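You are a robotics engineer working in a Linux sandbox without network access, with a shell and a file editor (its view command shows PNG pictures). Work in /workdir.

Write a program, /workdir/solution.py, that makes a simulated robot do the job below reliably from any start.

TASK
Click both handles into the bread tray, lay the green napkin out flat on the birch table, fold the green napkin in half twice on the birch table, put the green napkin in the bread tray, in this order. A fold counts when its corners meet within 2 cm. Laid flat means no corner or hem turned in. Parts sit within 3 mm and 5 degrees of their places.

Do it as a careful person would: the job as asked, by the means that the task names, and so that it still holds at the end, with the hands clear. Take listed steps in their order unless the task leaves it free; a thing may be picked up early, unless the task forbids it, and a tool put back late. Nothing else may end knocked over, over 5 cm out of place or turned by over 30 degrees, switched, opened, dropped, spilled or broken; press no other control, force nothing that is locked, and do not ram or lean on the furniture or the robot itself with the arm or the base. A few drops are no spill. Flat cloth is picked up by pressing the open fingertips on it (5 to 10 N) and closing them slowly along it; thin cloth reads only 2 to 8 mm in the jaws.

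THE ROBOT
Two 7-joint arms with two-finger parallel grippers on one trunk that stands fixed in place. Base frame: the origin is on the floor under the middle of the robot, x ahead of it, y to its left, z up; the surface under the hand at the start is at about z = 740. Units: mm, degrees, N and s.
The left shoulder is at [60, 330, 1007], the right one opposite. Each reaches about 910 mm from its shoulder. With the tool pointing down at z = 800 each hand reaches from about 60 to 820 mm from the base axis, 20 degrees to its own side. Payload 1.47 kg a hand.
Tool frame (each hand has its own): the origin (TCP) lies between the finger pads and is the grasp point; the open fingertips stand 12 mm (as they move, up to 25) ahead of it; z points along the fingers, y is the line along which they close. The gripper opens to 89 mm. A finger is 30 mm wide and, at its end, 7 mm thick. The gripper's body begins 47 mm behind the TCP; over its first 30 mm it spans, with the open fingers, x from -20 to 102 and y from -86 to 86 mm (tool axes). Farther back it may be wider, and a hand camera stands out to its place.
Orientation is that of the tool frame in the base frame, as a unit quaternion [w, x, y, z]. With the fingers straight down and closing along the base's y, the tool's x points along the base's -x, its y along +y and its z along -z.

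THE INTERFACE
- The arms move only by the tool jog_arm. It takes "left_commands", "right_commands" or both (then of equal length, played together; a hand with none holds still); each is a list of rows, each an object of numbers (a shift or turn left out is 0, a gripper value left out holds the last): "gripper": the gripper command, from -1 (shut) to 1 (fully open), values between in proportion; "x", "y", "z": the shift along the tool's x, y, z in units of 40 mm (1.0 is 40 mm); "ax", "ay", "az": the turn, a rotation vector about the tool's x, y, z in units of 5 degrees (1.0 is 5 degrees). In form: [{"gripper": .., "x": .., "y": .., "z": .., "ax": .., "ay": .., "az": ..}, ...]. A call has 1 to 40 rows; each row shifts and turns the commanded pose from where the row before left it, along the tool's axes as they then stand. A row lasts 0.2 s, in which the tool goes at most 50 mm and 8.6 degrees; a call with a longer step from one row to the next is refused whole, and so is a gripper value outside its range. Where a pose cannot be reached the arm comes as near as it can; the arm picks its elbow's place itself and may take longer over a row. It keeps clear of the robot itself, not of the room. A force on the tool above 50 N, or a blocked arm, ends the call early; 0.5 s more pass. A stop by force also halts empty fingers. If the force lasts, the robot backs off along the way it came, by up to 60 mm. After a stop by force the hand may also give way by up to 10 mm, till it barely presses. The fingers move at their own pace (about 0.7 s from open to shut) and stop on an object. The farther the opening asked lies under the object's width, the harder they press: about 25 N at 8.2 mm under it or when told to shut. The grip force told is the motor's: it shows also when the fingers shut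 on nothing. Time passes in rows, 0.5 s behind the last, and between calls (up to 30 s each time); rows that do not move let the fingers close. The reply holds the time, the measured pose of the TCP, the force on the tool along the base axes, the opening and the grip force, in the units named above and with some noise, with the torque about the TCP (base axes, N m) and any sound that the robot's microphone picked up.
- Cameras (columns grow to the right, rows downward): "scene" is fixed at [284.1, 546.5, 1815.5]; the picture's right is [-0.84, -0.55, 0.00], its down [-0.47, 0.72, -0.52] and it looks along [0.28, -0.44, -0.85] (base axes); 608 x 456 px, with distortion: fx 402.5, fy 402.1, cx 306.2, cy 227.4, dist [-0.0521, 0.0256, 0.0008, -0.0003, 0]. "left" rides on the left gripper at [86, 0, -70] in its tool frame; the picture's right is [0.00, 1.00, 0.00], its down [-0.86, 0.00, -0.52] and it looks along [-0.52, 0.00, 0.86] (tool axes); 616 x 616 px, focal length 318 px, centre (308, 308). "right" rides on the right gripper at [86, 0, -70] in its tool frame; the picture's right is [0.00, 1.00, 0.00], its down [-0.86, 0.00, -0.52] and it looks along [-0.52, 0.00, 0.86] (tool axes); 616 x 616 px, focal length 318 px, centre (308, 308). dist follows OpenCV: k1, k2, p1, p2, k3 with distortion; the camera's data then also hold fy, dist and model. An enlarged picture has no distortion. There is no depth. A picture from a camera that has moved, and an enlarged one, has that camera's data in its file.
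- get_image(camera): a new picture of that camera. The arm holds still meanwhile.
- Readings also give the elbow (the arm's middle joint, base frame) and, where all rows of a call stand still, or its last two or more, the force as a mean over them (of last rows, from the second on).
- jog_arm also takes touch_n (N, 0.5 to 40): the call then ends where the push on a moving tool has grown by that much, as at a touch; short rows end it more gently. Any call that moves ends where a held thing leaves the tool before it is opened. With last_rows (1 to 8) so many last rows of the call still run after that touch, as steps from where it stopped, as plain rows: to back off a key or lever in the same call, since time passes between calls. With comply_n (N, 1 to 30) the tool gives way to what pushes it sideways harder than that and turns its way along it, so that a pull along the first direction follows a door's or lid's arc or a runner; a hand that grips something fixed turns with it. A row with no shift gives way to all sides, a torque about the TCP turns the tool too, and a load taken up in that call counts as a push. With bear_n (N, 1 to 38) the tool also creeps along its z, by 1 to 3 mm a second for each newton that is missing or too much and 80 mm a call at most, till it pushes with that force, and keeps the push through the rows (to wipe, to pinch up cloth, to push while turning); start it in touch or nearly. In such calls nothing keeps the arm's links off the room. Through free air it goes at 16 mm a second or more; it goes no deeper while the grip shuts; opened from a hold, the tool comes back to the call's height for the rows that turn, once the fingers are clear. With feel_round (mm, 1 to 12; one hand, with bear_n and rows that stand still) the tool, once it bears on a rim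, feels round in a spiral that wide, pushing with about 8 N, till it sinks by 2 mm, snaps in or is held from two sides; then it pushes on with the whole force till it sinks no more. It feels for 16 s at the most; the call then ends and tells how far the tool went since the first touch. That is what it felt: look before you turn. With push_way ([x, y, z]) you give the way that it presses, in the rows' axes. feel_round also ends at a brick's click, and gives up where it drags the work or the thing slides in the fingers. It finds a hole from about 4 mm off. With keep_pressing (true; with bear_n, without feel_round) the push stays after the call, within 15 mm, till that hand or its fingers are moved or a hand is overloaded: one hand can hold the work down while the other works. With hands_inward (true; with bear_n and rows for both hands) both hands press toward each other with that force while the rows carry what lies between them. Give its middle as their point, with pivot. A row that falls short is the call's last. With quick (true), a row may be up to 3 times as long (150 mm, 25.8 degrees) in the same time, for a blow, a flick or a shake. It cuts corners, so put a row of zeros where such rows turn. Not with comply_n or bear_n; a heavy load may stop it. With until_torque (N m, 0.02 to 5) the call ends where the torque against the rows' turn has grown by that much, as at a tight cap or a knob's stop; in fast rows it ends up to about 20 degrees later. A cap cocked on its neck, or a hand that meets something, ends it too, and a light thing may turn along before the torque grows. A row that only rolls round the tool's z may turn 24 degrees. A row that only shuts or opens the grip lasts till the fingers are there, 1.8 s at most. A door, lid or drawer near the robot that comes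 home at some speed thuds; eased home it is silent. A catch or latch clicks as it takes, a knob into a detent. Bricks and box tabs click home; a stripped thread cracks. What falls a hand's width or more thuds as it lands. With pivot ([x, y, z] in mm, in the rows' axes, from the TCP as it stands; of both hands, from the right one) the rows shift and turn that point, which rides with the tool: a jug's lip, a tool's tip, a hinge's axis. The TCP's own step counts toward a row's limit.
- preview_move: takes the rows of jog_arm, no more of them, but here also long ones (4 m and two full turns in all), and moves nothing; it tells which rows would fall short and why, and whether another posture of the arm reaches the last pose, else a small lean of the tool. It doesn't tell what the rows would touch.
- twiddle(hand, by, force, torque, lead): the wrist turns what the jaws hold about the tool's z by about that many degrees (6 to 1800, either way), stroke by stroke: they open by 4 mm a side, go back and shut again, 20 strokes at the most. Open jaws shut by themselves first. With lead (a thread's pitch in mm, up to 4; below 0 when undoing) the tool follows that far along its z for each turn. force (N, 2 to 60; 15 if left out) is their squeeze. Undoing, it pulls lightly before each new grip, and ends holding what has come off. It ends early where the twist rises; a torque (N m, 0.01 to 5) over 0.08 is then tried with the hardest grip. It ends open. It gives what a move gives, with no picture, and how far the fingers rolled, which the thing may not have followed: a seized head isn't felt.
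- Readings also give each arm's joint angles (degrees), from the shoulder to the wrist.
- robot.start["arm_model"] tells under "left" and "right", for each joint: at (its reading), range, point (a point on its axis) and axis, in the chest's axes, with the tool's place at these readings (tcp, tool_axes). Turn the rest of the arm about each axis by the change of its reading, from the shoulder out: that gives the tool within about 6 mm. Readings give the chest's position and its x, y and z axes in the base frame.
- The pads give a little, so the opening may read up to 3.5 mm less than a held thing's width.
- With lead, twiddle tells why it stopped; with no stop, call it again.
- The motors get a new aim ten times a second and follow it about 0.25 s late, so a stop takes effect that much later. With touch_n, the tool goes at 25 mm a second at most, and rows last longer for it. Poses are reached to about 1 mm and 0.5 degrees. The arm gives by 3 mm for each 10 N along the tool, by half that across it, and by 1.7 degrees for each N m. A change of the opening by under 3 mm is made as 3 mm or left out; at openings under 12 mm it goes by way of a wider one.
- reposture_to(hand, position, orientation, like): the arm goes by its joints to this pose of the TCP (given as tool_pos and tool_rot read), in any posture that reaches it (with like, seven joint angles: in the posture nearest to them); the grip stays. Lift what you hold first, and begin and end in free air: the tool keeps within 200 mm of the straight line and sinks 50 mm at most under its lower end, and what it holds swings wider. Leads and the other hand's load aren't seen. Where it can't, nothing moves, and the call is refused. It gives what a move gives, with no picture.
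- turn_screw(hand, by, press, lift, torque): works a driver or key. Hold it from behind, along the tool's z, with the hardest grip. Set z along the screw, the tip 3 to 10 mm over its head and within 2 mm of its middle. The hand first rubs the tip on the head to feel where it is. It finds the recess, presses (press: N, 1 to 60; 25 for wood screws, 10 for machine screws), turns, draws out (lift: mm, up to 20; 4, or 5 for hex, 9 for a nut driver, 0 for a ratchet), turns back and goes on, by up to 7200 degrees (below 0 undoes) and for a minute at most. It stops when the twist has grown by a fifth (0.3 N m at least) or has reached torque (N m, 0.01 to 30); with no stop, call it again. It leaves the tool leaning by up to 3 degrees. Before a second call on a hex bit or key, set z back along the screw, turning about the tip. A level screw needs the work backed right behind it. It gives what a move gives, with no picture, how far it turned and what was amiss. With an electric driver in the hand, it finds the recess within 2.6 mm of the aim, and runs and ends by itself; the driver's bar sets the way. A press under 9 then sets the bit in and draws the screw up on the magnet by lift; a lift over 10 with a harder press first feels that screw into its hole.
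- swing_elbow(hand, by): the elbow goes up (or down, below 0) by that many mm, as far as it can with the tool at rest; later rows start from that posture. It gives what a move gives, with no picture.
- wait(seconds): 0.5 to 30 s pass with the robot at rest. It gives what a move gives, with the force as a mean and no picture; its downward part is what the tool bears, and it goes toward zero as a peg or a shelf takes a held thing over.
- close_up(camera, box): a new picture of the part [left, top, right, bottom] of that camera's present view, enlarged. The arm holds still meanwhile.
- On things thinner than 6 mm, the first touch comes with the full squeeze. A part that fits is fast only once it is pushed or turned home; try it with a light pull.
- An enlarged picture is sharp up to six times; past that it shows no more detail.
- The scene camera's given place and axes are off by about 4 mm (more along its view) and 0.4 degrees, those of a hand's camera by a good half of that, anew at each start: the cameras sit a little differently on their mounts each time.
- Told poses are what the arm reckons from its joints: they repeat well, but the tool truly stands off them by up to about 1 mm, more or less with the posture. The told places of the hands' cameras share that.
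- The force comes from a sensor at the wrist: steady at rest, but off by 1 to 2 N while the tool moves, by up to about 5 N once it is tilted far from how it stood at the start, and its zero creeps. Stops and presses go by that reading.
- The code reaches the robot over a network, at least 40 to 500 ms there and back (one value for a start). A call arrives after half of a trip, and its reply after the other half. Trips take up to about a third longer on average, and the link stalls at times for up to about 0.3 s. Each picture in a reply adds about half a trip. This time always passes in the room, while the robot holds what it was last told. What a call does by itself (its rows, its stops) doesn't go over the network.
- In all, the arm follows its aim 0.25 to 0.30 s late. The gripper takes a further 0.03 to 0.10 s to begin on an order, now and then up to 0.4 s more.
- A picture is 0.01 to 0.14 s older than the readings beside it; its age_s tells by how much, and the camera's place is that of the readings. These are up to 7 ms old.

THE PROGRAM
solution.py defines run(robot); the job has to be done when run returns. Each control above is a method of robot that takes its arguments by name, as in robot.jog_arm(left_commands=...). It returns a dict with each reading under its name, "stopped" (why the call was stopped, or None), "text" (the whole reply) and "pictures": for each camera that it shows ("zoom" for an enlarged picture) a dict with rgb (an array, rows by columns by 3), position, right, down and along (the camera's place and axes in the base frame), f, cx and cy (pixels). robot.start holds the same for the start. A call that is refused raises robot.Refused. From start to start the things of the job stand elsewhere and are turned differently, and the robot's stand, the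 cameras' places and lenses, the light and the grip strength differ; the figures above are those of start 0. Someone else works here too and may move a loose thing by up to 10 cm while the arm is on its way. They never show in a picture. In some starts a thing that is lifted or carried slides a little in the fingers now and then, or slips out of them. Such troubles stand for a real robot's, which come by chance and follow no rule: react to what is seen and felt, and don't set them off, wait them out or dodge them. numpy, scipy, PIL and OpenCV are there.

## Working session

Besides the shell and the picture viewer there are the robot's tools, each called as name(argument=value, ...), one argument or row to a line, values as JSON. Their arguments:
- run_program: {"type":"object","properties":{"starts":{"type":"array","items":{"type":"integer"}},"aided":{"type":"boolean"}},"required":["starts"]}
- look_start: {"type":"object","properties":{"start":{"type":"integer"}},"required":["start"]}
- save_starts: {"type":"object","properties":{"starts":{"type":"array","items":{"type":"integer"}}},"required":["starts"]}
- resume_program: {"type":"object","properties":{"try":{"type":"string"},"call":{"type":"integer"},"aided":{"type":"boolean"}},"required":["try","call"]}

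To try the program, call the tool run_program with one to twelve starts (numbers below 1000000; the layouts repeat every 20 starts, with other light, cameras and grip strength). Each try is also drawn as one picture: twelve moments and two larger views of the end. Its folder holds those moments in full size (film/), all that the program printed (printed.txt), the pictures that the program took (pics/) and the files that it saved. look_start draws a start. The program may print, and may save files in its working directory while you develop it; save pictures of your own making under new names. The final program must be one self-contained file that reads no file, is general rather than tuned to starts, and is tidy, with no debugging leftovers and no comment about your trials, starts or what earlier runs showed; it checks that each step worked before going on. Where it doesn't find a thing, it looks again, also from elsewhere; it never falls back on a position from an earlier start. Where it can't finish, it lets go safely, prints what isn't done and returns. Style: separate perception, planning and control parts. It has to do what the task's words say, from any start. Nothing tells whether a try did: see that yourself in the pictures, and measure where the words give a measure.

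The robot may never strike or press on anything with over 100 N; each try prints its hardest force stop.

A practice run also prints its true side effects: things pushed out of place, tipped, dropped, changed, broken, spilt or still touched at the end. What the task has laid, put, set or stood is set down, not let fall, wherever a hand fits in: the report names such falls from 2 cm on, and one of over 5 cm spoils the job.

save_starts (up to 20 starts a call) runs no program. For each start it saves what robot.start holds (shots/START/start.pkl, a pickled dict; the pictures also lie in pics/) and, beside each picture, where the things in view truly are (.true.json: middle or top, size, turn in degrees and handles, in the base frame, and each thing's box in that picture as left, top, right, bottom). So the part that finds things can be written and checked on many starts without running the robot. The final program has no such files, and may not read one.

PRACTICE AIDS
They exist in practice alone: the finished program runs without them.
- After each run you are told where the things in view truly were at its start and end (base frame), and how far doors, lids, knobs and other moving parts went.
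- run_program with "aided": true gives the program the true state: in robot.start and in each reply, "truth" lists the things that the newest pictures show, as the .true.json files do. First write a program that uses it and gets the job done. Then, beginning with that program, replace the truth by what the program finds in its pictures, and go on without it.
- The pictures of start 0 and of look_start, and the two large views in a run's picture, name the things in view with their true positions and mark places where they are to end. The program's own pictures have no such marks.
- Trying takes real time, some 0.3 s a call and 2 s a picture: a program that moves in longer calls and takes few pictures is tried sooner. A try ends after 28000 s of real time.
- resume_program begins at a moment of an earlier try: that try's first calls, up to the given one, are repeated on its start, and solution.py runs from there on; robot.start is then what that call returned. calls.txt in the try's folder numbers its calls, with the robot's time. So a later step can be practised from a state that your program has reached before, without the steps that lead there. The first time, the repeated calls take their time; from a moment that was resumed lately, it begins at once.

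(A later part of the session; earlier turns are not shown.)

```bash
cd /workdir; cat parts/50_napkin.py parts/39_job.py
```

```text
ATTEMPTS = 4
NAPKIN_VIEWS = [(520., 270.), (460., 60.), (650., 380.), (380., 400.), (680., 60.), (480., -150.), (450., -400.)]


class NapkinJob:
    """Spreads the napkin out, folds it and lays it in the tray."""

    def __init__(self, arms, tray):
        self.arms, self.tray = arms, tray
        self.hands = ClothHands(arms)
        self.last_seen = np.array(NAPKIN_VIEWS[0])

    def view(self, hand, xy, away, others=None, level=TABLE):
        """The cloth as one hand's camera sees it from over a place, or None."""
        self.arms.move({hand: viewing_pose(hand, xy, away), **(others or {})}, opening={hand: FULL_OPENING})
        mask = cloth_mask(self.arms.picture(hand))
        if mask is None:
            return None
        picture = self.arms.close_up(hand, np.argwhere(mask)[:, ::-1])
        mask = cloth_mask(picture)
        return None if mask is None else Cloth(picture, mask, level + 1)

    def survey(self, away=540.):
        """The whole napkin, wherever it lies."""
        for xy in [self.last_seen, *NAPKIN_VIEWS]:
            for _ in range(3):
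                hand, other = HANDS if xy[1] > -170 else HANDS[::-1]
                cloth = self.view(hand, xy, away, {other: PARK[other]})
                if cloth is None or cloth.area < 4000:
                    break
                if distance(cloth.middle, xy) < 60:
                    self.last_seen = cloth.middle
                    return cloth
                xy = cloth.middle
        raise Trouble("the napkin is nowhere to be seen")

    def flatten(self):
        """Work the napkin till it lies flat and square in its place; gives its outline."""
        ironed, area, idle = False, 0., 0
        for count in range(24):
            cloth = self.survey()
            quad = Quad(cloth)
            slack = min(7.5 + count / 3, 11.)
            if is_in_place(quad, slack):
                if not quad.flawed_corners(slack):
                    return quad
                if quad.creased_corners() and not ironed:
                    self.iron_corners(quad, quad.creased_corners())
                    ironed = True
                    continue
            idle = 0 if cloth.area > area + .01 * NAPKIN ** 2 else idle + 1
            pair = best_pair(cloth, self.tray, idle) if cloth.area > .55 * NAPKIN ** 2 else None
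            if pair:
                self.relay(pair)
            else:
                self.shake_out(cloth)
            ironed, area = False, cloth.area if pair else 0.
        raise Trouble("the napkin does not come to lie flat")

    def iron_corners(self, quad, corners):
        for row in ({"right": 0, "left": 3}, {"right": 1, "left": 2}):
            strokes = {hand: corner_stroke(hand, quad, k) for hand, k in row.items() if k in corners}
            if strokes:
                self.hands.iron(strokes)

    def relay(self, pair):
        """Lift the napkin by two neighbouring corners and lay it down anew."""
        if not self.hands.pinch(pair.pinches):
            self.hands.let_go()
            return
        self.hang(pair.turn, NAPKIN - 2 * INSET)
        self.lay(stops_outward(NAPKIN - FLAP))
        self.hands.lay_flaps(direction(0))

    def spacing(self):
        return distance(self.arms.place("left")[:2], self.arms.place("right")[:2])

    def hang(self, turn, widest):
        """Hold the napkin up between the hands, and pull it taut."""
        arms = self.arms
        yaws = {hand: nearest_turn(90, np.clip(arms.pose(hand)[3] + turn, 1, 359), 180) for hand in HANDS}
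        clear = {hand: leaned_to_reach(hand, arms.shifted(hand, z=70)) for hand in HANDS}
        spacing = np.clip(self.spacing(), 180, widest) - 6
        arms.move(by_hand([clear, abreast(WORK, 1145, spacing, yaws)]), step=40, rest=1)
        if arms.move(abreast(WORK, 1145, widest, yaws), step=5, touch_n=2.):
            arms.move(abreast(WORK, 1145, self.spacing() - 6, yaws))

    def lay(self, stops):
        """Lay the hanging napkin down, once it has stopped swinging at the first stop."""
        arms, spacing = self.arms, self.spacing()
        yaws = {hand: nearest_turn(90, arms.pose(hand)[3], 180) for hand in HANDS}
        legs = [abreast((x, y), z, spacing, yaws, lean) for x, y, z, lean in stops]
        arms.move(legs[0], step=30, rest=3)
        arms.move(by_hand(legs[1:]), step=30)
        self.last_seen = WORK

    def shake_out(self, cloth):
        """Get two neighbouring corners of the crumpled napkin into the hands, and spread it by them."""
        hands = self.hands
        pinch = reachable_pinch("left", outer_corners(cloth), self.tray)
        if pinch is None or self.tray.depth(cloth.middle) > -40:
            self.fetch_back(cloth)
        elif not hands.pinch({"left": pinch}):
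            hands.let_go(["left"])
        elif not self.trail() or not self.take_corner("right", trailing_corners, [430, 110], 480):
            self.set_down("left", np.array([430., 330.]))
        else:
            self.hang(0., 480.)
            self.lay(stops_inward(min(NAPKIN, NAPKIN ** 2 / (self.spacing() + 40)) - 10))
            hands.let_go(["left"])
            if self.take_corner("left", neighbouring_corners, WORK + [20, 40], 520):
                self.hang(0., NAPKIN)
                self.lay(stops_outward(NAPKIN - FLAP))
            hands.let_go()

    def fetch_back(self, cloth):
        """Bring the napkin to the middle of the work place, from the tray or from afar."""
        hand, pinch = middle_pinch(cloth, self.tray)
        if not self.hands.pinch({hand: pinch}):
            self.hands.let_go([hand])
            return
        self.hands.rise([hand], 350)
        self.arms.move({hand: leaned_to_reach(hand, pose(WORK, 1110, pinch.yaw))}, step=36)
        self.set_down(hand, WORK + [0, 80])

    def set_down(self, hand, xy):
        yaw = self.arms.pose(hand)[3]
        self.arms.move({hand: [leaned_to_reach(hand, pose(xy, z, yaw)) for z in (920, 780)]})
        self.hands.let_go([hand])
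        self.last_seen = xy

    def trail(self):
        """Let the napkin hang from the left hand, and draw its lowest corner out along the table."""
        arms = self.arms
        yaw = np.clip(arms.pose("left")[3], 90, 270)
        stops = ((60, 1250), (-125, 1250), (270, 1020), (370, 900), (400, 880))
        legs = [arms.shifted("left", z=80), *(pose([430, y], z, yaw) for y, z in stops)]
        legs = [leaned_to_reach("left", p) for p in legs]
        arms.move({"left": legs[:3]}, rest=3)
        arms.move({"left": legs[3:]}, step=30)
        return self.hands.holds(["left"])

    def take_corner(self, hand, choose, xy, away):
        """Look at the napkin that the other hand holds, and pinch a chosen corner; tells whether it got one."""
        other = HANDS[hand == "left"]
        held = self.arms.place(other)[:2]
        for _ in range(3):
            cloth = self.hands.holds([other]) and self.view(hand, xy, away)
            pinch = cloth and reachable_pinch(hand, choose(cloth, held), self.tray, held)
            if not pinch:
                break
            if self.hands.pinch({hand: pinch}):
                return True
            self.hands.let_go([hand])
        self.arms.move({hand: PARK[hand]})
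        return False

    def fold(self, quad, fold):
        """Make a fold; gives the new outline, or None if the napkin has to be spread out anew."""
        if not self.insist(self.carry_edge, quad, fold):
            return None
        quad = Quad(self.survey(200. + .8 * max(fold.size)))
        return quad if is_well_folded(quad, fold.size) else None

    def insist(self, step, quad, *arguments):
        """Try a step till it works, for as long as the napkin keeps its shape; gives its result, or None."""
        size, middle = quad.sides[:2], quad.middle
        for _ in range(4):
            result = step(quad, *arguments)
            if result:
                return result
            quad = Quad(self.survey())
            if not quad.is_rectangle(size, 12.) or quad.bulge > BULGE or distance(quad.middle, middle) > 60:
                break
        return None

    def take_edge(self, quad, fold):
        """Pinch up one edge of the flat or folded napkin at its two corners; gives the pinches, or None."""
        hands, hems = self.hands, fold.hems(quad)
        tips = {hand: quad.corners[fold.starts[hand]] for hand in HANDS}
        pinches, free = {}, HANDS
        for _ in range(3):
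            hands.hover({hand: fold.pinch(quad, hand, tips[hand], 10.) for hand in free}, 45)
            tips.update({hand: corner_near(self.arms.picture(hand), tips[hand], *hems[hand]) for hand in free})
            if any(tip is None for tip in tips.values()):
                hands.rise(free)
                break
            pinches.update({hand: fold.pinch(quad, hand, tips[hand], 7.) for hand in free})
            hands.pinch({hand: pinches[hand] for hand in free}, fold.layered)
            free = [hand for hand in free if not hands.holds([hand], hand in fold.layered)]
            if not free:
                return pinches
            hands.lay_flaps(-hems["left"][1], free)
        if len(free) == 1:
            hands.lay_flaps(-hems["left"][1], [hand for hand in HANDS if hand not in free])
        return None

    def carry_edge(self, quad, fold):
        """Carry one edge over to the opposite one; tells whether it got there."""
        arms = self.arms
        pinches = self.take_edge(quad, fold)
        if pinches is None:
            return False
        starts = {hand: arms.pose(hand) for hand in HANDS}
        targets = {hand: quad.corners[fold.ends[hand]] for hand in HANDS}
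        goals, hem, way = fold_goals(fold, starts, targets, -pinches["left"].out, dict.fromkeys(HANDS, FLAP))

        def carry_to(*shares, step=28):
            arms.move({hand: [fold_pose(starts[hand], goals[hand], share) for share in shares] for hand in HANDS},
                      step=step, rest=1)

        carry_to(.1, .2)
        if not self.hands.holds() or any(cloth_left(arms.picture(hand), pinch.anchor, pinch.out, direction(pinch.yaw))
                                         for hand, pinch in pinches.items()):
            carry_to(.1, 0.)
            self.hands.lay_flaps(-way)
            return False
        carry_to(.47, .53, .86)
        for hand, side in zip(HANDS, (1, -1)):
            seen = corner_near(arms.picture(hand), targets[hand], side * hem, -way)
            targets[hand] = targets[hand] if seen is None else seen
        goals, hem, way = fold_goals(fold, starts, targets, way, {hand: self.hands.flap(hand) for hand in HANDS})
        carry_to(.955, step=12)
        self.hands.lay_flaps(way, raised=14.)
        self.last_seen = (quad.middle + (targets["left"] + targets["right"]) / 2) / 2
        return True

    def take_end(self, hand, quad, k, yaw):
        """Pinch up all four layers at one end of the last fold; gives the place, or None."""
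        pinch = tip_pinch(quad.corners[k], unit(sum(quad.hems(k))), yaw, 4)
        self.hands.hover({hand: pinch}, 50)
        still_there = corner_near(self.arms.picture(hand), quad.corners[k], *quad.hems(k)) is not None
        if still_there and self.hands.pinch({hand: pinch}, [hand]):
            return pinch.anchor
        self.hands.let_go([hand])
        return None

    def lift(self, quad):
        """Hang the folded napkin up by both ends of its last fold; gives the hands' spacing, or None."""
        arms, along = self.arms, unit(quad.corners[3] - quad.corners[0])
        left = self.take_end("left", quad, 3, 45.)
        if left is None:
            return None
        arms.move({"left": leaning_apart("left", left, TABLE + 16, arms.pose("left")[3], along)}, step=15, turn=6)
        right = self.take_end("right", quad, 0, 315.)
        if right is None:
            self.hands.withdraw(["left"])
            return None
        middle, spacing = (left + right) / 2, distance(left, right) - 4
        arms.move(curtain(middle, along, spacing, LIFTING), step=20, turn=6, rest=2)
        if self.hands.holds():
            return spacing
        arms.move(curtain(middle, along, spacing, [*LIFTING[1::-1], (0, 766)]), step=20)
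        self.hands.withdraw()
        return None

    def put_away(self, quad):
        """Carry the folded napkin into the tray; tells whether it lies well there."""
        arms, tray = self.arms, self.tray
        spacing = self.insist(self.lift, quad)
        if not spacing:
            return False
        arms.move(curtain(tray.middle, tray_line(tray), spacing, OVER_TRAY), step=30, rest=3)
        arms.move(curtain(tray.middle, tray_line(tray), spacing, INTO_TRAY), step=16, rest=1)
        self.hands.withdraw()
        self.last_seen = tray.middle
        cloth = self.view("right", tray.middle, 380., {"left": PARK["left"]}, TRAY_FLOOR + 2)
        return cloth is not None and lies_in_tray(Quad(cloth), tray)


def do_job(arms, open_steps):
    """Work through the steps, striking each off the list while it holds."""
    handles = HandleJob(arms)
    handles.run()
    napkin, napkin_steps = NapkinJob(arms, handles.tray), open_steps[1:]
    for _ in range(ATTEMPTS):
        open_steps[:] = napkin_steps
        quad = napkin.flatten()
        open_steps.pop(0)
        for fold in FOLDS:
            quad = quad and napkin.fold(quad, fold)
        if quad:
            open_steps.pop(0)
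            napkin.tray = handles.tray_now()
            if napkin.put_away(quad):
                open_steps.pop(0)
                return
    raise Trouble("the napkin does not stay folded corner on corner")


def stand_clear(arms):
    """Set down whatever is still held, and take the hands away."""
    holding = [hand for hand in HANDS if .8 < arms.gap(hand) < 14]
    if holding:
        arms.move({hand: pose(arms.pose(hand), TABLE + 32, arms.pose(hand)[3]) for hand in holding}, step=5, touch_n=3)
        arms.grip(holding, [30])
    arms.move({hand: [pose(arms.pose(hand), max(arms.pose(hand)[2], 900), arms.pose(hand)[3], arms.pose(hand)[4:]),
                      PARK[hand]] for hand in HANDS})


def run(robot):
    arms = Arms(robot)
    open_steps = ["click both handles into the tray", "lay the napkin out flat", "fold the napkin in half twice",
                  "put the napkin in the tray"]
    try:
        do_job(arms, open_steps)
    except (Trouble, robot.Refused) as trouble:
        print(f"Not done: {', '.join(open_steps)} ({trouble}).")
    stand_clear(arms)
# ----------------------------------------------------------------- the job

PARK = {"right": pose([380, -330], 1020, 190), "left": pose([380, 380], 1020, 170)}
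```

```bash
cd /workdir; cat parts/12_see_cloth.py; sed -n 1,152p parts/10_see.py
```

```text
class Quad:
    """The four straight sides that fit the cloth's outline best.

    Its corners run anticlockwise: near right, far right, far left, near left."""

    def __init__(self, cloth):
        box = cv2.boxPoints(cv2.minAreaRect(cloth.outline.astype(np.float32))).astype(float)
        box = np.array(sorted(box, key=lambda corner: heading(corner - box.mean(0))))
        lines, self.waves = [], []
        for a, b in zip(box, np.roll(box, -1, 0)):
            along = unit(b - a)
            local = (cloth.outline - a) @ np.c_[along, left_of(along)] / distance(a, b)
            beside = (abs(local[:, 0] - .5) < .36) & ((cloth.outline - box.mean(0)) @ left_of(along) < 0)
            points = cloth.outline[beside] if beside.sum() > 10 else np.array([a, b])
            fit = cv2.fitLine(points.astype(np.float32), cv2.DIST_HUBER, 0, .01, .01).ravel().astype(float)
            lines.append((fit[2:], fit[:2]))
            self.waves.append(float(np.abs((points - fit[2:]) @ left_of(fit[:2])).max()))
        self.corners = np.array([crossing(*lines[k - 1], *lines[k]) for k in range(4)])
        self.sides = np.linalg.norm(np.roll(self.corners, -1, 0) - self.corners, axis=1)
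        self.gaps = np.array([-cloth.depth(corner) for corner in self.corners])
        self.tips = np.array([cloth.tip_width(self.corners[k], unit(sum(self.hems(k)))) for k in range(4)])
        self.middle = self.corners.mean(0)
        self.creases = np.array([cloth.crease_near(self.corners[k], *self.hems(k), 55. + 2 * np.clip(gap, 0, 60))
                                 for k, gap in enumerate(self.gaps)])
        u, v = (share[..., None] for share in np.meshgrid(*[np.linspace(.14, .86, 130)] * 2))
        a, b, c, d = self.corners
        inside = (1 - v) * (a + u * (b - a)) + v * (d + u * (c - d))
        self.bulge = float(np.percentile(cloth.picture.sample(cloth.creases, inside, cloth.level), 99))

    def hems(self, k):
        """Directions from a corner to the next one and to the one before."""
        return unit(self.corners[(k + 1) % 4] - self.corners[k]), unit(self.corners[k - 1] - self.corners[k])

    def side(self, k):
        """The middle and the direction of the side that follows a corner."""
        return (self.corners[k] + self.corners[(k + 1) % 4]) / 2, self.hems(k)[0]

    def creased_corners(self):
        """The corners on which something lies turned over."""
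        return [k for k in range(4) if self.creases[k] > .03 or (self.creases[k] > .021 and self.gaps[k] > 5)]

    def flawed_corners(self, slack):
        """The corners that are turned in: too short, blunt or creased."""
        return [k for k in range(4) if self.gaps[k] > (slack if self.tips[k] < 16 else 5.5) or self.creases[k] > .03]

    def is_rectangle(self, size, slack):
        """Whether the outline is that of a rectangle of this depth and width."""
        return np.abs(self.sides - np.tile(size, 2)).max() < slack and max(self.waves) < slack + 4


def edge_offset(picture, mask, tip, along, inward, stretch, reach=22.):
    """How far inward of its expected line the cloth's edge runs beside a corner, or None."""
    across = np.arange(-reach, reach + 6, .5)
    xy = tip + np.arange(*stretch, 2.)[:, None, None] * along + across[:, None] * inward
    inside = picture.sample(mask, xy, TABLE + 2) > .5
    usable = inside.any(1) & ~inside[:, 0]
    return float(np.median(across[inside.argmax(1)][usable])) if usable.mean() > .6 else None


def corner_near(picture, tip, along, inward):
    """The square corner of the cloth near an expected one, or None; along and inward are its hems."""
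    mask = cloth_mask(picture)
    for _ in range(2):
        if mask is None:
            return None
        offsets = [edge_offset(picture, mask, tip, along, inward, (8, 38)),
                   edge_offset(picture, mask, tip, inward, along, (14, 44))]
        if None in offsets:
            return None
        tip = tip + offsets[0] * inward + offsets[1] * along
    return tip


def cloth_left(picture, place, out, along):
    """Whether cloth still lies on the table where an edge was taken up."""
    mask = cloth_mask(picture)
    a, b = np.meshgrid(np.arange(-8., 56., 2.), np.arange(-5., 29., 2.))
    xy = place + a[..., None] * along + b[..., None] * out
    return mask is not None and picture.sample(mask, xy, TABLE + 2).mean() > .1


def finger_offset(picture, tcp, axes):
    """How far to the tool's side the picture shows the fingers, against where they are."""
    offsets = np.arange(-70., 70.1, .25)
    shifts = []
    for ahead in (4., 7., 10.):
        uv = picture.pixels(tcp + np.c_[np.full_like(offsets, 15.), offsets, np.full_like(offsets, ahead)] @ axes.T)
        light = np.log(ndimage.map_coordinates(picture.brightness, uv[:, ::-1].T, order=1))
        steps = np.gradient(ndimage.gaussian_filter1d(light, 1.))
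        mirrored = np.correlate(steps, -steps[::-1], "same")
        shifts.append(offsets[np.argmax(mirrored * (abs(offsets) < 12))] / 2)
    return float(np.median(shifts))


# -------------------------------------------------------------- perception

class Picture:
    """A hand camera's picture with its geometry and colour measures."""

    def __init__(self, data):
        self.rgb = np.asarray(data["rgb"])
        self.position = np.array(data["position"], float)
        self.axes = np.array([data["right"], data["down"], data["along"]], float)
        self.focal = data["f"]
        self.centre = np.array([data["cx"], data["cy"]]) - .5
        soft = cv2.GaussianBlur(self.rgb.astype(np.float32), (0, 0), 1.) + 4.
        self.brightness = soft.mean(2)
        self.green = np.log(soft[..., 1] / soft[..., 0])
        self.yellow = np.log(soft[..., 1] / soft[..., 2])
        self.wood = (self.yellow > .22) & (self.green < -.07) & (self.green > -.4)
        lit = self.wood & (self.brightness > 90)
        self.wood_green = float(np.median(self.green[lit])) if lit.sum() > 2000 else -.21

    def pixels(self, points):
        local = (np.asarray(points, float) - self.position) @ self.axes.T
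        return self.centre + self.focal * local[..., :2] / np.maximum(local[..., 2:], 1e-3)

    def rays(self, pixels):
        flat = (np.asarray(pixels, float) - self.centre) / self.focal
        return np.concatenate([flat, np.ones_like(flat[..., :1])], -1) @ self.axes

    def on_level(self, pixels, z):
        rays = self.rays(pixels)
        scale = (z - self.position[2]) / np.minimum(rays[..., 2:], -1e-3)
        return self.position[:2] + scale * rays[..., :2]

    def sample(self, image, xy, z):
        """The image's values at the places xy on the level z (0 outside it)."""
        xy = np.asarray(xy, float)
        uv = self.pixels(np.concatenate([xy, np.full_like(xy[..., :1], z)], -1))
        return ndimage.map_coordinates(image.astype(np.float32), [uv[..., 1], uv[..., 0]], order=1)


def cloth_mask(picture):
    """Pixels of the largest green patch, or None."""
    excess = picture.green - picture.wood_green
    sure = (excess > .29) & (picture.yellow > .1) & (picture.brightness > 25)
    sure = ndimage.binary_opening(sure, iterations=2)
    if sure.sum() < 150:
        return None
    excess -= max(np.median(excess[sure]) - .42, 0.)        # on a ground that is redder than the table
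    likely = (excess > .14) & (excess + picture.yellow > .31) & (picture.brightness > 18)
    likely &= ndimage.distance_transform_edt(~sure) < picture.focal / 18
    likely = ndimage.binary_opening(ndimage.binary_closing(np.pad(likely, 3, "edge"), iterations=2))[3:-3, 3:-3]
    labels, count = ndimage.label(likely)
    if not count:
        return None
    sizes = ndimage.sum(sure, labels, range(1, count + 1))
    return ndimage.binary_fill_holes(labels == 1 + np.argmax(sizes))


@dataclass
class Corner:
    """A point of the cloth's outline that juts out."""
    index: int              # place along the outline
    tip: np.ndarray
    ahead: np.ndarray       # directions of the two edges that leave the tip
    back: np.ndarray
    run_ahead: float        # how far these edges stay straight
    run_back: float
    angle: float
    blunt: float            # how far the outline stays short of the tip
    crease: float           # strength of the folds seen near the tip
    clean: float            # 0 to 1: how like a bare, single corner it looks

    @property
    def inward(self):
        return unit(self.ahead + self.back)


class Cloth:
    """The napkin's outline on the table, one point a millimetre, anticlockwise."""

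    def __init__(self, picture, mask, level=TABLE + 1):
        self.picture, self.mask, self.level = picture, mask, level
        contours, _ = cv2.findContours(mask.astype(np.uint8), cv2.RETR_EXTERNAL, cv2.CHAIN_APPROX_NONE)
        pixels = max(contours, key=len)[:, 0].astype(float)
        points = picture.on_level(ndimage.gaussian_filter1d(pixels, 1.2, axis=0, mode="wrap"), level)
        if cv2.contourArea(points.astype(np.float32), oriented=True) < 0:
            points = points[::-1]
        closed = np.vstack([points, points[:1]])
        run = np.r_[0, np.cumsum(np.linalg.norm(np.diff(closed, axis=0), axis=1))]
        steps = np.arange(0, run[-1], 1.)
        self.outline = np.column_stack([np.interp(steps, run, closed[:, k]) for k in (0, 1)])
        moments = cv2.moments(self.outline.astype(np.float32))
        self.area = moments["m00"]
        self.middle = np.array([moments["m10"], moments["m01"]]) / max(self.area, 1.)
        self.creases = self._crease_image()
        self.corners = self._find_corners()

    def span(self, first, last):
        step = 1 if last >= first else -1
        return self.outline[np.arange(first, last + step, step) % len(self.outline)]

    def depth(self, xy):
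        """How far the place lies inside the outline (below 0: outside)."""
        return cv2.pointPolygonTest(self.outline.astype(np.float32), (float(xy[0]), float(xy[1])), True)

    def tip_width(self, corner, inward):
        """How wide the outermost 2 mm of the outline are at a corner."""
        depths = (self.outline - corner) @ inward
        return float(np.ptp(self.outline[depths < depths.min() + 2] @ left_of(inward)))

    def crease_near(self, tip, ahead, back, reach):
        """The strength of the folds seen within reach of a corner."""
        a, b = np.meshgrid(np.arange(reach), np.arange(reach))
        patch = (tip + a[..., None] * ahead + b[..., None] * back)[np.hypot(a, b) < reach]
        return float(np.percentile(self.picture.sample(self.creases, patch, self.level), 98))

    def _crease_image(self):
        """Change of log brightness per mm inside the cloth."""
        pixel = distance(self.picture.position, np.r_[self.middle, self.level]) / self.picture.focal
        inner = ndimage.binary_erosion(self.mask, iterations=int(3 + 3.5 / pixel))
        slope = ndimage.gaussian_gradient_magnitude(np.log(self.picture.brightness), .8 / pixel)
        return slope / pixel * inner

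    def _straight_run(self, index, step):
        for length in range(30, int(NAPKIN) + 20, 10):
            if fit_line(self.span(index + 4 * step, index + length * step))[2] > 2.5 + length / 80:
                return length - 10.
        return NAPKIN

    def _find_corners(self):
        ahead = np.roll(self.outline, -14, 0) - self.outline
        back = np.roll(self.outline, 14, 0) - self.outline
        inner = np.degrees(np.arctan2(ahead[:, 0] * back[:, 1] - ahead[:, 1] * back[:, 0],
                                      (ahead * back).sum(1))) % 360
        inner = ndimage.gaussian_filter1d(inner, 1., mode="wrap")
        peaks = (inner == ndimage.minimum_filter1d(inner, 25, mode="wrap")) & (inner < 150)
        return [self._describe(int(i)) for i in np.flatnonzero(peaks)]

    def _describe(self, index):
        p, ahead, miss_ahead = fit_line(self.span(index + 4, index + 26))
        q, back, miss_back = fit_line(self.span(index - 4, index - 26))
        tip = crossing(p, ahead, q, back)
        blunt = float(np.linalg.norm(self.span(index - 8, index + 8) - tip, axis=1).min())
        if blunt > 4:
            tip = self.outline[index]
        angle = angle_between(ahead, back)
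        crease = self.crease_near(tip, ahead, back, 45.)
        flaws = np.array([(angle - 90) / 16, max(blunt - 1.3, 0) / 1.5,
                          max(max(miss_ahead, miss_back) - .8, 0) / 1.5, min(max(crease - .02, 0) / .04, 1.4)])
        return Corner(index, tip, ahead, back, self._straight_run(index, 1), self._straight_run(index, -1),
                      angle, blunt, crease, float(1 / (1 + flaws @ flaws)))
```

```bash
cd /workdir; cat dev/shim.py dev/shim2.py dev/shim3.py dev/x1.py dev/mk.sh; cat parts/30_ctl.py; sed -n 1,94p parts/20_plan.py | head -60
```

```text
# ---- development shim
import sys, time, pickle, traceback
class _Dbg:
    n = 0
    truth = None
    arms = None
def _truth(name):
    return [t for t in (_Dbg.truth or []) if t["name"] == name]
_call = Arms.call
def _logged(self, name, **a):
    _Dbg.arms = self
    _Dbg.calls = getattr(_Dbg, "calls", 0) + 1
    r = _call(self, name, **a)
    if r.get("truth") is not None: _Dbg.truth = r["truth"]
    if name not in ("get_image", "close_up", "preview_move"):
        extra = [l for l in r["text"].split("\n") if not l.startswith(("left_", "right_", "chest", "time", "left joints", "right joints"))]
        hs = [h for h in HANDS if h + "_commands" in a or a.get("hand") == h] or HANDS
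        print("    #%d t=%.1f %s %s" % (_Dbg.calls, r["time"], name, {k: v for k, v in a.items() if "commands" not in k} or ""),
              *["| %s %s F%s M%s g%.1f/%.0f" % (h[0], np.round(self.pose(h), 1).tolist(), np.round(self.force(h), 1).tolist(), r[h + "_moment"], self.gap(h), r[h + "_gripper_force"]) for h in hs], *extra)
    return r
Arms.call = _logged
def draw_cloth(c, name, truth=None, marks=()):
    S = .8; half = 250
    g = np.arange(-half, half, S); m = c.middle
    X, Y = np.meshgrid(m[0] - g, m[1] - g, indexing="ij")
    uv = c.picture.pixels(np.dstack([X, Y, np.full_like(X, c.level)])).astype(np.float32)
    im = cv2.remap((255 * (c.picture.rgb / 255.) ** .7).astype(np.uint8), uv[..., 0], uv[..., 1], cv2.INTER_CUBIC)
    px = lambda q: (int((m[1] - q[1] + half) / S), int((m[0] - q[0] + half) / S))
    for k in c.corners:
        cv2.circle(im, px(k.tip), 3, (0, 0, 255), -1)
        cv2.putText(im, "%.2f" % k.clean, px(k.tip - 22 * k.inward + [-4, 20]), 0, .55, (0, 0, 200), 2)
    if truth:
        for k, q in enumerate(truth["own_corners"]):
            u = px(c.picture.on_level(c.picture.pixels(q), c.level))
            cv2.circle(im, u, 9, (255, 0, 0), 2)
        cv2.putText(im, "open %.2f" % truth["lies_open"], (5, im.shape[0] - 10), 0, .7, (255, 0, 0), 2)
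    cv2.putText(im, "%.2f (%d,%d)" % (c.area / NAPKIN ** 2, *m), (250, im.shape[0] - 10), 0, .7, (0, 0, 255), 2)
    for q in marks: cv2.drawMarker(im, px(q), (255, 255, 0), 0, 14, 2)
    cv2.imwrite(name, im[..., ::-1])
_pinit = Picture.__init__
def _pkeep(self, data):
    _pinit(self, data); self.data = data
Picture.__init__ = _pkeep
def note_cloth(c, tag=""):
    _Dbg.n += 1
    t = (_truth("green napkin") or [None])[0]
    name = "c%02d" % _Dbg.n
    pickle.dump((c.picture.data, t, c.level), open(name + ".pkl", "wb"))
    draw_cloth(c, name + ".png", t)
    print(name, tag, "area %.2f" % (c.area / NAPKIN ** 2), "true", t and np.array(t["own_corners"]).astype(int).tolist(), t and t["lies_open"])
_run = run
def run(robot):
    out = sys.stdout
    sys.stdout = open("log.txt", "w", buffering=1)
    _Dbg.truth = robot.start.get("truth")
    t0 = time.time()
    try:
        _run(robot)
    except Exception:
        print(traceback.format_exc()); print(traceback.format_exc().strip().split("\n")[-1][-60:], file=out)
    finally:
        sys.stdout.close(); sys.stdout = out
        print("real %d s;" % (time.time() - t0), *[l for l in open("log.txt").read().split("\n") if l.startswith("!")])
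def scene(arms, point, size=400, tag=""):
    if not hasattr(_Dbg, "scene"):
        _Dbg.scene = Picture(arms.call("get_image", camera="scene")["pictures"]["scene"])
    P = _Dbg.scene; u = P.pixels(point); s = int(P.focal * size / distance(P.position, point))
    l, t = int(np.clip(u[0] - s / 2, 0, 608 - s)), int(np.clip(u[1] - s / 2, 0, 456 - s))
    im = arms.call("close_up", camera="scene", box=[l, t, l + s, t + s])["pictures"]["zoom"]["rgb"]
    _snaps[0] += 1
    cv2.imwrite("s%02d_sc_%s.png" % (_snaps[0], tag), (255 * (np.asarray(im) / 255.) ** .7).astype(np.uint8)[::-1, ::-1, ::-1])
    print("> scene", tag, _true())
def side(arms, point, size=330, tag=""):
    """the left camera, from wherever it is"""
    R = arms.axes("left"); pos = arms.place("left") + R @ CAMERA_IN_TOOL
    snap(arms, "left", size, tag, point); print("> side", tag, _true())
def scene(arms, point, size=400, tag=""):
    if not hasattr(_Dbg, "scene"):
        _Dbg.scene = Picture(arms.call("get_image", camera="scene")["pictures"]["scene"])
    P = _Dbg.scene; u = P.pixels(point); s = int(P.focal * size / distance(P.position, point))
    l, t = int(np.clip(u[0] - s / 2, 0, 608 - s)), int(np.clip(u[1] - s / 2, 0, 456 - s))
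    im = arms.call("close_up", camera="scene", box=[l, t, l + s, t + s])["pictures"]["zoom"]["rgb"]
    _snaps[0] += 1
    cv2.imwrite("s%02d_sc_%s.png" % (_snaps[0], tag), (255 * (np.asarray(im) / 255.) ** .7).astype(np.uint8)[::-1, ::-1, ::-1])
    print("> scene", tag, _true())
def side(arms, point, size=330, tag=""):
    """the left camera, from wherever it is"""
    R = arms.axes("left"); pos = arms.place("left") + R @ CAMERA_IN_TOOL
    snap(arms, "left", size, tag, point); print("> side", tag, _true())
_snaps = [0]
def snap(arms, hand, size=110, tag="", point=None):
    R = arms.axes(hand); pos = arms.place(hand) + R @ CAMERA_IN_TOOL
    point = arms.place(hand) + 20 * R[:, 2] if point is None else point
    loc = np.array([R[:, 1], R @ [-.856, 0, -.517], R @ [-.517, 0, .856]]) @ (point - pos)
    u = 308 + 318 * loc[:2] / loc[2]; s = int(np.clip(318 * size / loc[2], 40, 616))
    l, t = np.clip(u - s / 2, 0, 616 - s).astype(int).tolist()
    im = arms.call("close_up", camera=hand, box=[l, t, l + s, t + s])["pictures"]["zoom"]["rgb"]
    _snaps[0] += 1
    im = (255 * (np.asarray(im) / 255.) ** .7).astype(np.uint8)
    cv2.imwrite("s%02d_%s_%s.png" % (_snaps[0], hand[0], tag), im[::-1, ::-1, ::-1])
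def _wrap(cls, name, before=None, after=None):
    f = getattr(cls, name)
    def g(self, *a, **k):
        if before: before(self, *a, **k)
        r = f(self, *a, **k)
        if after: after(self, r, *a, **k)
        return r
    setattr(cls, name, g)
def _true():
    t = (_truth("green napkin") or [None])[0]
    return t and np.array(t["own_corners"]).astype(int).tolist()
def _spread():
    c = _true()
    return c and round(max(distance(a, np.array(b)) for a in c for b in c))
def _viewed(job, c, *a, **k):
    if c is None: return
    note_cloth(c, a[0])
    q = Quad(c); print("q  t=%d" % job.arms.reading["time"], q.corners.round().astype(int).tolist(), "sides", q.sides.round(), "gaps", q.gaps.round(), "waves", np.round(q.waves), "cr", (q.creases * 1000).round(), "bulge", round(q.bulge * 1000))
    _Dbg.quad = q
_wrap(NapkinJob, "view", after=_viewed)
for _n in ("relay", "hang", "lay", "shake_out", "iron_corners", "fetch_back", "put_away"):
    _wrap(NapkinJob, _n, before=lambda self, *a, _n=_n, **k: print("> " + _n, *[round(x, 1) for x in a if isinstance(x, (int, float))], *[x for x in a if isinstance(x, list) and _n != "lay"], *["pair %.2f %d %s" % (x.score, x.turn, x.hem) for x in a if isinstance(x, Pair)]))
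def _corner_shots(job, hand, ks, tag):
    for k in ks:
        snap(job.arms, hand, 90, tag + str(k), np.r_[_Dbg.quad.corners[k], 748])
def _rel():
    c = _true()
    if not c: return ""
    c = np.array(c); far = [distance(a, c[0]) > 150 for a in c]
    if any(far):
        a, b = c[np.array(far)], c[~np.array(far)]
        return "%s %s" % (np.diff(a, axis=0).tolist(), np.diff(b, axis=0).tolist())
    return "%d %s" % (_spread(), (c[1:] - c[0]).tolist())
def _folded(job, r, quad, fold):
    n = 1 + (fold is FOLDS[1])
    print("! fold%d" % n, r is not None, "t=%d" % job.arms.reading["time"], _rel().replace(", ", ","))
    if CORNERS: _corner_shots(job, "left", (0, 1) if n == 1 else (1,), "f%d_" % n)
def _put(job, r, quad):
    print("! put", r, "t=%d" % job.arms.reading["time"], _rel().replace(", ", ","))
    if CORNERS: _corner_shots(job, "right", (1,), "put")
CORNERS = True
_wrap(NapkinJob, "flatten", after=lambda self, r: print("! flat t=%d" % self.arms.reading["time"]))
_wrap(NapkinJob, "fold", after=_folded)
_wrap(NapkinJob, "put_away", after=_put)
_wrap(ClothHands, "pinch", after=lambda self, r, P, *a: print("> pinched", r, {h[0]: (p.anchor.round().tolist(), round(heading(p.out)), self.arms.gap(h)) for h, p in P.items()}, "jam", sorted(self.jammed & set(P))))
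_corner_near = corner_near
def corner_near(picture, tip, *a):
    r = _corner_near(picture, tip, *a); print("> corner", tip.round(1), "->", None if r is None else r.round(1), "true", _true()); return r
_wrap(NapkinJob, "lay", before=lambda self, s: print("> hanging", _spread(), _true(), [self.arms.gap(h) for h in HANDS]), after=lambda self, r, s: print("> down", _spread(), _true(), [self.arms.gap(h) for h in HANDS]))
def _say(tag):
    print("> " + tag, _rel().replace(", ", ","), _true() and _true()[0], [_Dbg.arms.gap(h) for h in HANDS])
_wrap(NapkinJob, "take_end", after=lambda self, r, hand, *a: _say("end " + hand))
_wrap(NapkinJob, "lift", before=lambda self, q: _say("before"))
SNAPS = False
_wrap(ClothHands, "pinch", after=lambda self, r, *a: SNAPS and [snap(self.arms, h, 90, "pinch") for h in HANDS])
_wrap(NapkinJob, "lift", after=lambda self, r, q: _say("lifted"))
_wrap(ClothHands, "withdraw", before=lambda self, *a: _say("laid"))
def _h(h): return None if h is None else "bar %s tilt %.1f miss %.2f" % (h.bar.round(1), h.tilt, h.miss)
_held = held_handle
def held_handle(picture, tcp, axes):
    h = _held(picture, tcp, axes); print("> held", (axes.T @ (h.bar - tcp)).round(1), "tip", (axes.T @ (h.points([0, 0, 59]) - tcp)).round(1), "miss %.2f" % h.miss); return h
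_fs = find_socket
def find_socket(*a):
    r = _fs(*a); print("> socket", r and r[0].round(1)); return r
for _n in ("fetch_standing", "fetch_loose", "insert", "is_fast", "hand_over", "lay_down"):
    _wrap(HandleJob, _n, after=lambda self, r, *a, _n=_n, **k: print("> did", _n, r, "t=%d" % self.arms.reading["time"]))
ATTEMPTS = 1
def _limit(job, *a, **k):
    if job.arms.reading["time"] > 480: raise Trouble("dev time limit")
_wrap(NapkinJob, "relay", before=_limit); _wrap(NapkinJob, "shake_out", before=_limit)
#!/bin/bash
# mk.sh FILES... : parts + files + shims (+ $EXTRA)
cd /workdir; cat parts/[0-5]*.py "$@" dev/shim.py dev/shim2.py dev/shim3.py $EXTRA > solution.py; python3 -c "import ast;ast.parse(open('solution.py').read());import solution"; date
# ----------------------------------------------------------------- control

def grip_value(opening):
    return float(np.clip(2 * opening / FULL_OPENING - 1, -1, 1))


def rows_along(path, openings=()):
    """The rows that lead from the first pose through the others, the first of them with these openings."""
    rows = []
    for last, p in zip(path[:-1], path[1:]):
        axes = tool_axes(last)
        shift = axes.T @ (p[:3] - last[:3]) / 40
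        turn = Rotation.from_matrix(axes.T @ tool_axes(p)).as_rotvec(degrees=True) / 5
        rows.append(dict(zip(("x", "y", "z", "ax", "ay", "az"), map(float, np.r_[shift, turn]))))
    for row, opening in zip(rows, openings):
        if opening is not None:
            row["gripper"] = grip_value(opening)
    return rows


class Arms:
    """Moves the hands to poses in the base frame and takes their pictures."""

    def __init__(self, robot):
        self.robot = robot
        self.reading = robot.start
        self.clicks = 0
        self.camera_offsets = {hand: [] for hand in HANDS}

    def call(self, name, **arguments):
        reply = getattr(self.robot, name)(**arguments)
        if "time" in reply:
            self.reading = reply
        self.clicks += len(re.findall(r"heard:.*(?:snap|click)", reply["text"]))
        return reply

    def axes(self, hand):
        w, x, y, z = self.reading[hand + "_tool_rot"]
        return Rotation.from_quat([x, y, z, w]).as_matrix()

    def pose(self, hand):
        wrist = self.reading[hand + "_joint angles"][6] * (1 if hand == "left" else -1)
        return pose_of(self.place(hand), self.axes(hand), easy_yaw(hand, self.place(hand)) + wrist)

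    def place(self, hand):
        return np.array(self.reading[hand + "_tool_pos"], float)

    def gap(self, hand):
        return self.reading[hand + "_finger_gap"]

    def squeeze(self, hand):
        return self.reading[hand + "_gripper_force"]

    def force(self, hand):
        return np.array(self.reading.get(hand + "_mean force", self.reading[hand + "_ft_force"]))

    def jog(self, rows, **options):
        """Play the hands' rows; returns why they were stopped, or None."""
        for first in range(0, max(map(len, rows.values())), 40):
            commands = {hand + "_commands": r[first:first + 40] for hand, r in rows.items()}
            stopped = self.call("jog_arm", **commands, **options)["stopped"]
            if stopped:
                return stopped
        return None

    def move(self, goals, step=48., turn=8., opening=None, rest=0, **options):
        """Take each hand through its list of poses, in step, and stay there for some rows."""
        paths = paths_in_step({hand: [self.pose(hand), *np.atleast_2d(g)] for hand, g in goals.items()}, step, turn)
        openings = opening if isinstance(opening, dict) else dict.fromkeys(goals, opening)
        for _ in range(3):
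            stopped = self.jog({hand: rows_along(path + path[-1:] * rest, [openings.get(hand)])
                                for hand, path in paths.items()}, **options)
            if not stopped or "left the tool" not in stopped or min(map(self.gap, goals)) < .8:
                break
            paths = remaining(paths, {hand: self.pose(hand) for hand in goals}, step, turn)
        return stopped

    def shifted(self, hand, x=0., y=0., z=0.):
        return self.pose(hand) + [x, y, z, 0, 0, 0]

    def grip(self, hands, openings, **options):
        rows = [{"gripper": grip_value(opening)} for opening in openings]
        return self.jog(dict.fromkeys(hands, rows), **options)

    def wait(self, seconds):
        self.call("wait", seconds=seconds)

    def _trued(self, hand, picture):
        """The picture with its camera's place set right by where the fingers show."""
        picture.position -= np.median(self.camera_offsets[hand]) * self.axes(hand)[:, 1]
        return picture

    def picture(self, hand):
        picture = Picture(self.call("get_image", camera=hand)["pictures"][hand])
        self.camera_offsets[hand].append(finger_offset(picture, self.place(hand), self.axes(hand)))
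        return self._trued(hand, picture)

    def close_up(self, hand, pixels, margin=12):
        """An enlarged picture of the square around these pixels."""
        low, high = np.min(pixels, 0), np.max(pixels, 0)
        size = int(np.clip((high - low).max() + 2 * margin, 100, 616))
        left, top = np.clip((low + high - size) / 2, 0, 616 - size).astype(int).tolist()
        reply = self.call("close_up", camera=hand, box=[left, top, left + size, top + size])
        return self._trued(hand, Picture(reply["pictures"]["zoom"]))


# ---------------------------------------------------------------- planning

REACH = 628.            # farthest that the wrist may be from the shoulder


def wrist_distance(hand, p):
    along = tool_axes(p)[:, 2]
    offset = p[:3] - 247. * along - SHOULDER[hand]
    height = offset @ along
    return math.hypot(height, np.linalg.norm(offset - height * along) - 76.)


def outward(hand, xy):
    return unit(np.asarray(xy[:2], float) - SHOULDER[hand][:2])


def easy_yaw(hand, xy):
    """The yaw in the middle of the wrist's range."""
    return 180. + heading(outward(hand, xy))


def backed_off(p, by):
    """The pose drawn back along its fingers."""
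    return np.r_[p[:3] - by * tool_axes(p)[:, 2], p[3:]]


def leaned_to_reach(hand, p, ahead=0.):
    """The pose (of a point so far ahead of the TCP) tilted outward, just enough for the arm to get there."""
    p = p.copy()
    for _ in range(50):
        if wrist_distance(hand, backed_off(p, ahead)) <= REACH + 10:
            break
        p[4:6] += outward(hand, p)
    return p


def rows_needed(a, b, step, turn):
    swing = math.degrees(Rotation.from_matrix(tool_axes(a).T @ tool_axes(b)).magnitude())
    return max(1, math.ceil(distance(a[:3], b[:3]) / step), math.ceil(max(distance(a[3:], b[3:]), swing) / turn))


def paths_in_step(routes, step, turn):
    """Each hand's poses row by row along its route, all of them passing their stops together."""
    paths = {hand: route[:1] for hand, route in routes.items()}
    for k in range(max(map(len, routes.values())) - 1):
        legs = {hand: (r[min(k, len(r) - 1)], r[min(k + 1, len(r) - 1)]) for hand, r in routes.items()}
        count = max(rows_needed(a, b, step, turn) for a, b in legs.values())
        for hand, (a, b) in legs.items():
            paths[hand] += [a + (b - a) * (i + 1) / count for i in range(count)]
    return paths


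def remaining(paths, poses, step, turn):
    """What is left of the paths for hands that were stopped at these poses."""
    misses = sum(np.linalg.norm(np.array(path) - poses[hand], axis=1) for hand, path in paths.items())
    following = min(np.argmin(misses) + 1, len(misses) - 1)
    return paths_in_step({hand: [poses[hand], *path[following:]] for hand, path in paths.items()}, step, turn)


def viewing_pose(hand, xy, away, yaw=None, tilt=0.):
```

```bash
cd /workdir; ls; ls tries 2>/dev/null | tail -15; cat dev/sn.py dev/flaws.py dev/last.py | head -80
```

```text
dev
parts
pics
runs
shots
solution.py
start0
tmp
# sn.py RUNDIR cols size [patterns]
import sys,glob; sys.path.insert(0,'/workdir/dev'); from mont import mont
d='/workdir/runs/'+sys.argv[1]; fs=[]
for p in sys.argv[4:] or ['c0[2-9]','s[0-9]*']: fs+=sorted(glob.glob(f'{d}/{p}.png'))
mont(fs,'/workdir/tmp/m.png',int(sys.argv[2]),int(sys.argv[3]))
import sys,glob,pickle,numpy as np,cv2,importlib.util,re
spec=importlib.util.spec_from_file_location('sol','/workdir/solution.py'); S=importlib.util.module_from_spec(spec); sys.modules['sol']=S; spec.loader.exec_module(S)
rows=[]
for d in sorted(glob.glob(f'/workdir/runs/{sys.argv[1]}_*'),key=lambda d:int(d.split('start')[1])):
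    for f in sorted(glob.glob(d+'/c[0-9]*.pkl')):
        D,t,level=pickle.load(open(f,'rb')); P=S.Picture(D); C=S.Cloth(P,S.cloth_mask(P),level)
        if C.area<.9*350**2 or not t: continue
        q=S.Quad(C)
        if not S.is_in_place(q,11): continue
        T=np.array(t['own_corners'])
        for k in range(4):
            z=T[np.argmin(np.linalg.norm(T[:,:2]-q.corners[k],axis=1))]
            rows.append((d.split('start')[1],int(f[-6:-4]),k,q.gaps[k],q.creases[k]*1000,(z[:2]-q.corners[k])@S.unit(sum(q.hems(k))),z[2]-741))
bad=[r for r in rows if r[3]>5 or r[4]>30 or r[5]>9]
print(len(rows),len(bad)); print('; '.join('%s:%d:%d g%.0f c%.0f in%.0f z%.0f'%r for r in bad))
pickle.dump(bad,open('/workdir/tmp/bad.pkl','wb'))
ok=np.array([r[3:] for r in rows if r not in bad]); print('ok inward pct',np.percentile(ok[:,2],[10,50,90]),'z',np.percentile(ok[:,3],[10,50,75,90]))
# last.py cols size RUN... : all snaps and the last cloth view of these runs
import sys,glob; sys.path.insert(0,'/workdir/dev'); from mont import mont
fs=[]
for r in sys.argv[3:]:
    fs+=sorted(glob.glob(f'/workdir/runs/{r}*/s[0-9]*.png'))+sorted(glob.glob(f'/workdir/runs/{r}*/c[0-9]*.png'))[-1:]
mont(fs,'/workdir/tmp/m.png',int(sys.argv[1]),int(sys.argv[2]))
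```

```bash
cd /workdir; for s in 0 6 7 15; do echo "== $s"; grep -E "^(q |> (relay|shake|iron|fetch))" runs/067_start$s/log.txt | sed -e 's/\[\[.*\]\] sides/sides/' | cut -c1-130; done
```

```text
== 0
q  t=119 sides [194. 155. 182. 147.] gaps [-3. 10.  2. 20.] waves [19. 82. 48. 48.] cr [180.  37.  95. 109.] bulge 186
> shake_out
q  t=155 sides [617.  78. 287. 920.] gaps [430.  -1.   0.  92.] waves [ 84.  41.  24. 102.] cr [  0.  21.   0. 298.] bulge 55
q  t=187 sides [315. 507. 293. 111.] gaps [-0. 94. 82.  0.] waves [ 92. 150.  19.   2.] cr [20. 19. 70.  0.] bulge 22
q  t=224 sides [300. 290. 357. 303.] gaps [ 0.  6.  8. 19.] waves [ 9.  5.  4. 14.] cr [ 22. 119.  17.  25.] bulge 23
> relay pair 0.33 -6 near
q  t=274 sides [349. 284. 346. 314.] gaps [3. 0. 4. 1.] waves [14.  3.  1.  1.] cr [33. 17. 17. 17.] bulge 17
> relay pair 0.03 2 near
q  t=328 sides [351. 305. 349. 312.] gaps [ 2. 11.  1.  7.] waves [15.  1.  1.  1.] cr [20. 50. 16. 24.] bulge 17
> relay pair 0.72 0 near
q  t=379 sides [351. 310. 354. 296.] gaps [ 8. -0.  1.  2.] waves [20.  2.  1.  5.] cr [18. 16. 14. 14.] bulge 16
> relay pair 0.39 92 side
q  t=435 sides [288. 352. 294. 360.] gaps [ 3.  6. -1.  1.] waves [ 3. 21.  1.  1.] cr [15. 15. 16. 15.] bulge 17
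> relay pair -0.31 83 side
q  t=483 sides [354. 296. 349. 312.] gaps [ 1.  3. 12.  2.] waves [ 0.  8. 13.  1.] cr [16. 15. 17. 16.] bulge 17
== 6
q  t=90 sides [182. 130. 151. 158.] gaps [-8.  7.  8.  7.] waves [ 28. 100.  37.  78.] cr [204. 170. 150. 164.] bulge 225
> shake_out
q  t=115 sides [392. 738. 283. 117.] gaps [-18. 241. 142.  -2.] waves [59. 26. 72. 39.] cr [ 32.   0. 114.  78.] bulge 134
q  t=148 sides [222. 147. 239. 443.] gaps [-6.  0. -1. 63.] waves [ 30.  98.  28. 100.] cr [121.  18.  18.  94.] bulge 36
q  t=185 sides [248. 296. 357. 345.] gaps [ -2. -15.  21.  18.] waves [92. 53.  7.  5.] cr [ 14. 105.  18.  17.] bulge 51
> relay pair 1.34 -15 near
q  t=239 sides [347. 354. 344. 326.] gaps [ 1.  2. -1.  8.] waves [5. 2. 1. 6.] cr [16. 16. 16. 20.] bulge 17
> relay pair 1.18 -1 far
q  t=293 sides [349. 350. 345. 345.] gaps [11. -0.  0.  8.] waves [8. 1. 1. 6.] cr [16. 16. 16. 18.] bulge 16
> relay pair 0.96 1 far
q  t=354 sides [347. 350. 347. 344.] gaps [10.  1.  2.  8.] waves [8. 2. 1. 5.] cr [16. 15. 16. 17.] bulge 16
> relay pair 0.96 94 side
q  t=412 sides [326. 351. 339. 347.] gaps [7. 0. 6. 3.] waves [2. 2. 1. 2.] cr [18. 15. 14. 15.] bulge 16
> relay pair 0.15 89 side
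q  t=471 sides [347. 325. 348. 360.] gaps [ 3. 16.  3.  6.] waves [1. 2. 3. 2.] cr [15. 15. 15. 17.] bulge 17
> relay pair 1.30 0 near
q  t=524 sides [348. 355. 348. 341.] gaps [9. 2. 4. 4.] waves [1. 2. 5. 1.] cr [21. 16. 14. 94.] bulge 16
== 7
q  t=82 sides [267. 120. 192. 201.] gaps [14. 41.  6. 45.] waves [70. 37. 33. 66.] cr [180. 168.  47. 203.] bulge 279
q  t=84 sides [269. 127. 178. 197.] gaps [15. 43.  9. 38.] waves [68. 40. 30. 65.] cr [180. 171.  59. 159.] bulge 223
> shake_out
q  t=108 sides [205. 195. 304. 620.] gaps [ 67.  16.   1. 137.] waves [44. 38. 30. 11.] cr [37. 23. 14. 23.] bulge 55
q  t=139 sides [334. 469. 287.  94.] gaps [ 0. 85. 48.  0.] waves [ 18. 155. 107.   6.] cr [ 0. 63. 19. 24.] bulge 28
q  t=173 sides [249. 408. 305. 166.] gaps [-4. 32. 15. -0.] waves [ 33. 156.   5. 127.] cr [20. 86. 17. 15.] bulge 41
> relay pair 0.68 -37 near
q  t=220 sides [340. 345. 351. 349.] gaps [13.  2. -0.  7.] waves [3. 4. 2. 3.] cr [17. 15. 14. 14.] bulge 14
> relay pair 0.75 -5 far
q  t=265 sides [342. 349. 350. 354.] gaps [13.  0.  3.  6.] waves [3. 4. 2. 3.] cr [18. 14. 14. 13.] bulge 14
> relay pair 0.70 2 far
q  t=324 sides [344. 353. 350. 351.] gaps [12.  2. 16.  5.] waves [2. 3. 1. 3.] cr [18. 14. 13. 14.] bulge 15
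> relay pair 0.25 0 near
q  t=378 sides [340. 349. 349. 357.] gaps [ 4.  6. -0. 15.] waves [1. 5. 2. 1.] cr [14. 14. 14. 22.] bulge 15
> relay pair 0.80 86 side
q  t=426 sides [351. 354. 349. 353.] gaps [12.  4. 18. -0.] waves [1. 1. 1. 1.] cr [18. 14. 13. 14.] bulge 14
> relay pair 0.59 1 near
q  t=478 sides [350. 348. 349. 356.] gaps [ 4.  3. -1. 15.] waves [2. 3. 1. 1.] cr [13. 13. 14. 19.] bulge 15
> relay pair 0.77 92 side
q  t=524 sides [353. 355. 347. 354.] gaps [16.  1.  4.  2.] waves [1. 2. 1. 1.] cr [17. 14. 13. 12.] bulge 15
== 15
q  t=71 sides [255. 177. 167. 194.] gaps [-7. 29. -1. 67.] waves [85.  7. 57. 53.] cr [117. 148.  45. 162.] bulge 230
q  t=72 sides [257. 172. 165. 194.] gaps [-5. 26. -1. 60.] waves [84.  8. 58. 51.] cr [141.  92.  32. 180.] bulge 212
> shake_out
q  t=98 sides [ 812. 1173.  247.  151.] gaps [-15. 634. 119.  -0.] waves [89. 74. 44. 41.] cr [178.   0.  27.   0.] bulge 19
q  t=136 sides [116. 535. 528. 137.] gaps [ -0.  -0. 262.   1.] waves [ 5. 99. 95.  5.] cr [ 0. 18.  0. 22.] bulge 22
q  t=171 sides [259. 303. 354. 346.] gaps [46.  2.  0. 15.] waves [69.  2.  1. 12.] cr [26. 84. 20. 21.] bulge 32
> relay pair 0.41 -21 near
q  t=214 sides [303. 352. 341. 354.] gaps [8. 5. 4. 3.] waves [ 9. 11.  2.  3.] cr [17. 38. 21. 18.] bulge 17
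> relay pair 1.50 -7 near
q  t=267 sides [352. 347. 351. 358.] gaps [ 4.  3.  1. 11.] waves [1. 1. 2. 1.] cr [14. 16. 15. 15.] bulge 16
> relay pair 1.26 -2 far
q  t=315 sides [350. 351. 352. 358.] gaps [ 5.  0.  3. 11.] waves [1. 2. 1. 1.] cr [16. 15. 15. 15.] bulge 17
> relay pair 1.15 89 side
q  t=372 sides [353. 350. 349. 358.] gaps [11.  3.  5.  3.] waves [1. 2. 1. 0.] cr [15. 17. 15. 17.] bulge 17
> shake_out
q  t=396 sides [336. 418. 285. 457.] gaps [176.  -2. 115.  -2.] waves [ 24.  33. 102.  74.] cr [ 14. 151.  80.  16.] bulge 22
q  t=431 sides [231. 132. 272. 496.] gaps [21.  1. -3. 43.] waves [  5.  70.   6. 110.] cr [36. 18. 25. 18.] bulge 20
q  t=464 sides [310. 323. 311. 359.] gaps [10.  4.  9.  8.] waves [13. 16.  3.  3.] cr [ 16. 114.  34.  17.] bulge 18
> relay pair 1.34 -1 near
q  t=514 sides [351. 348. 345. 353.] gaps [ 4.  3. -2. 19.] waves [3. 3. 1. 2.] cr [17. 17. 15. 17.] bulge 17
```

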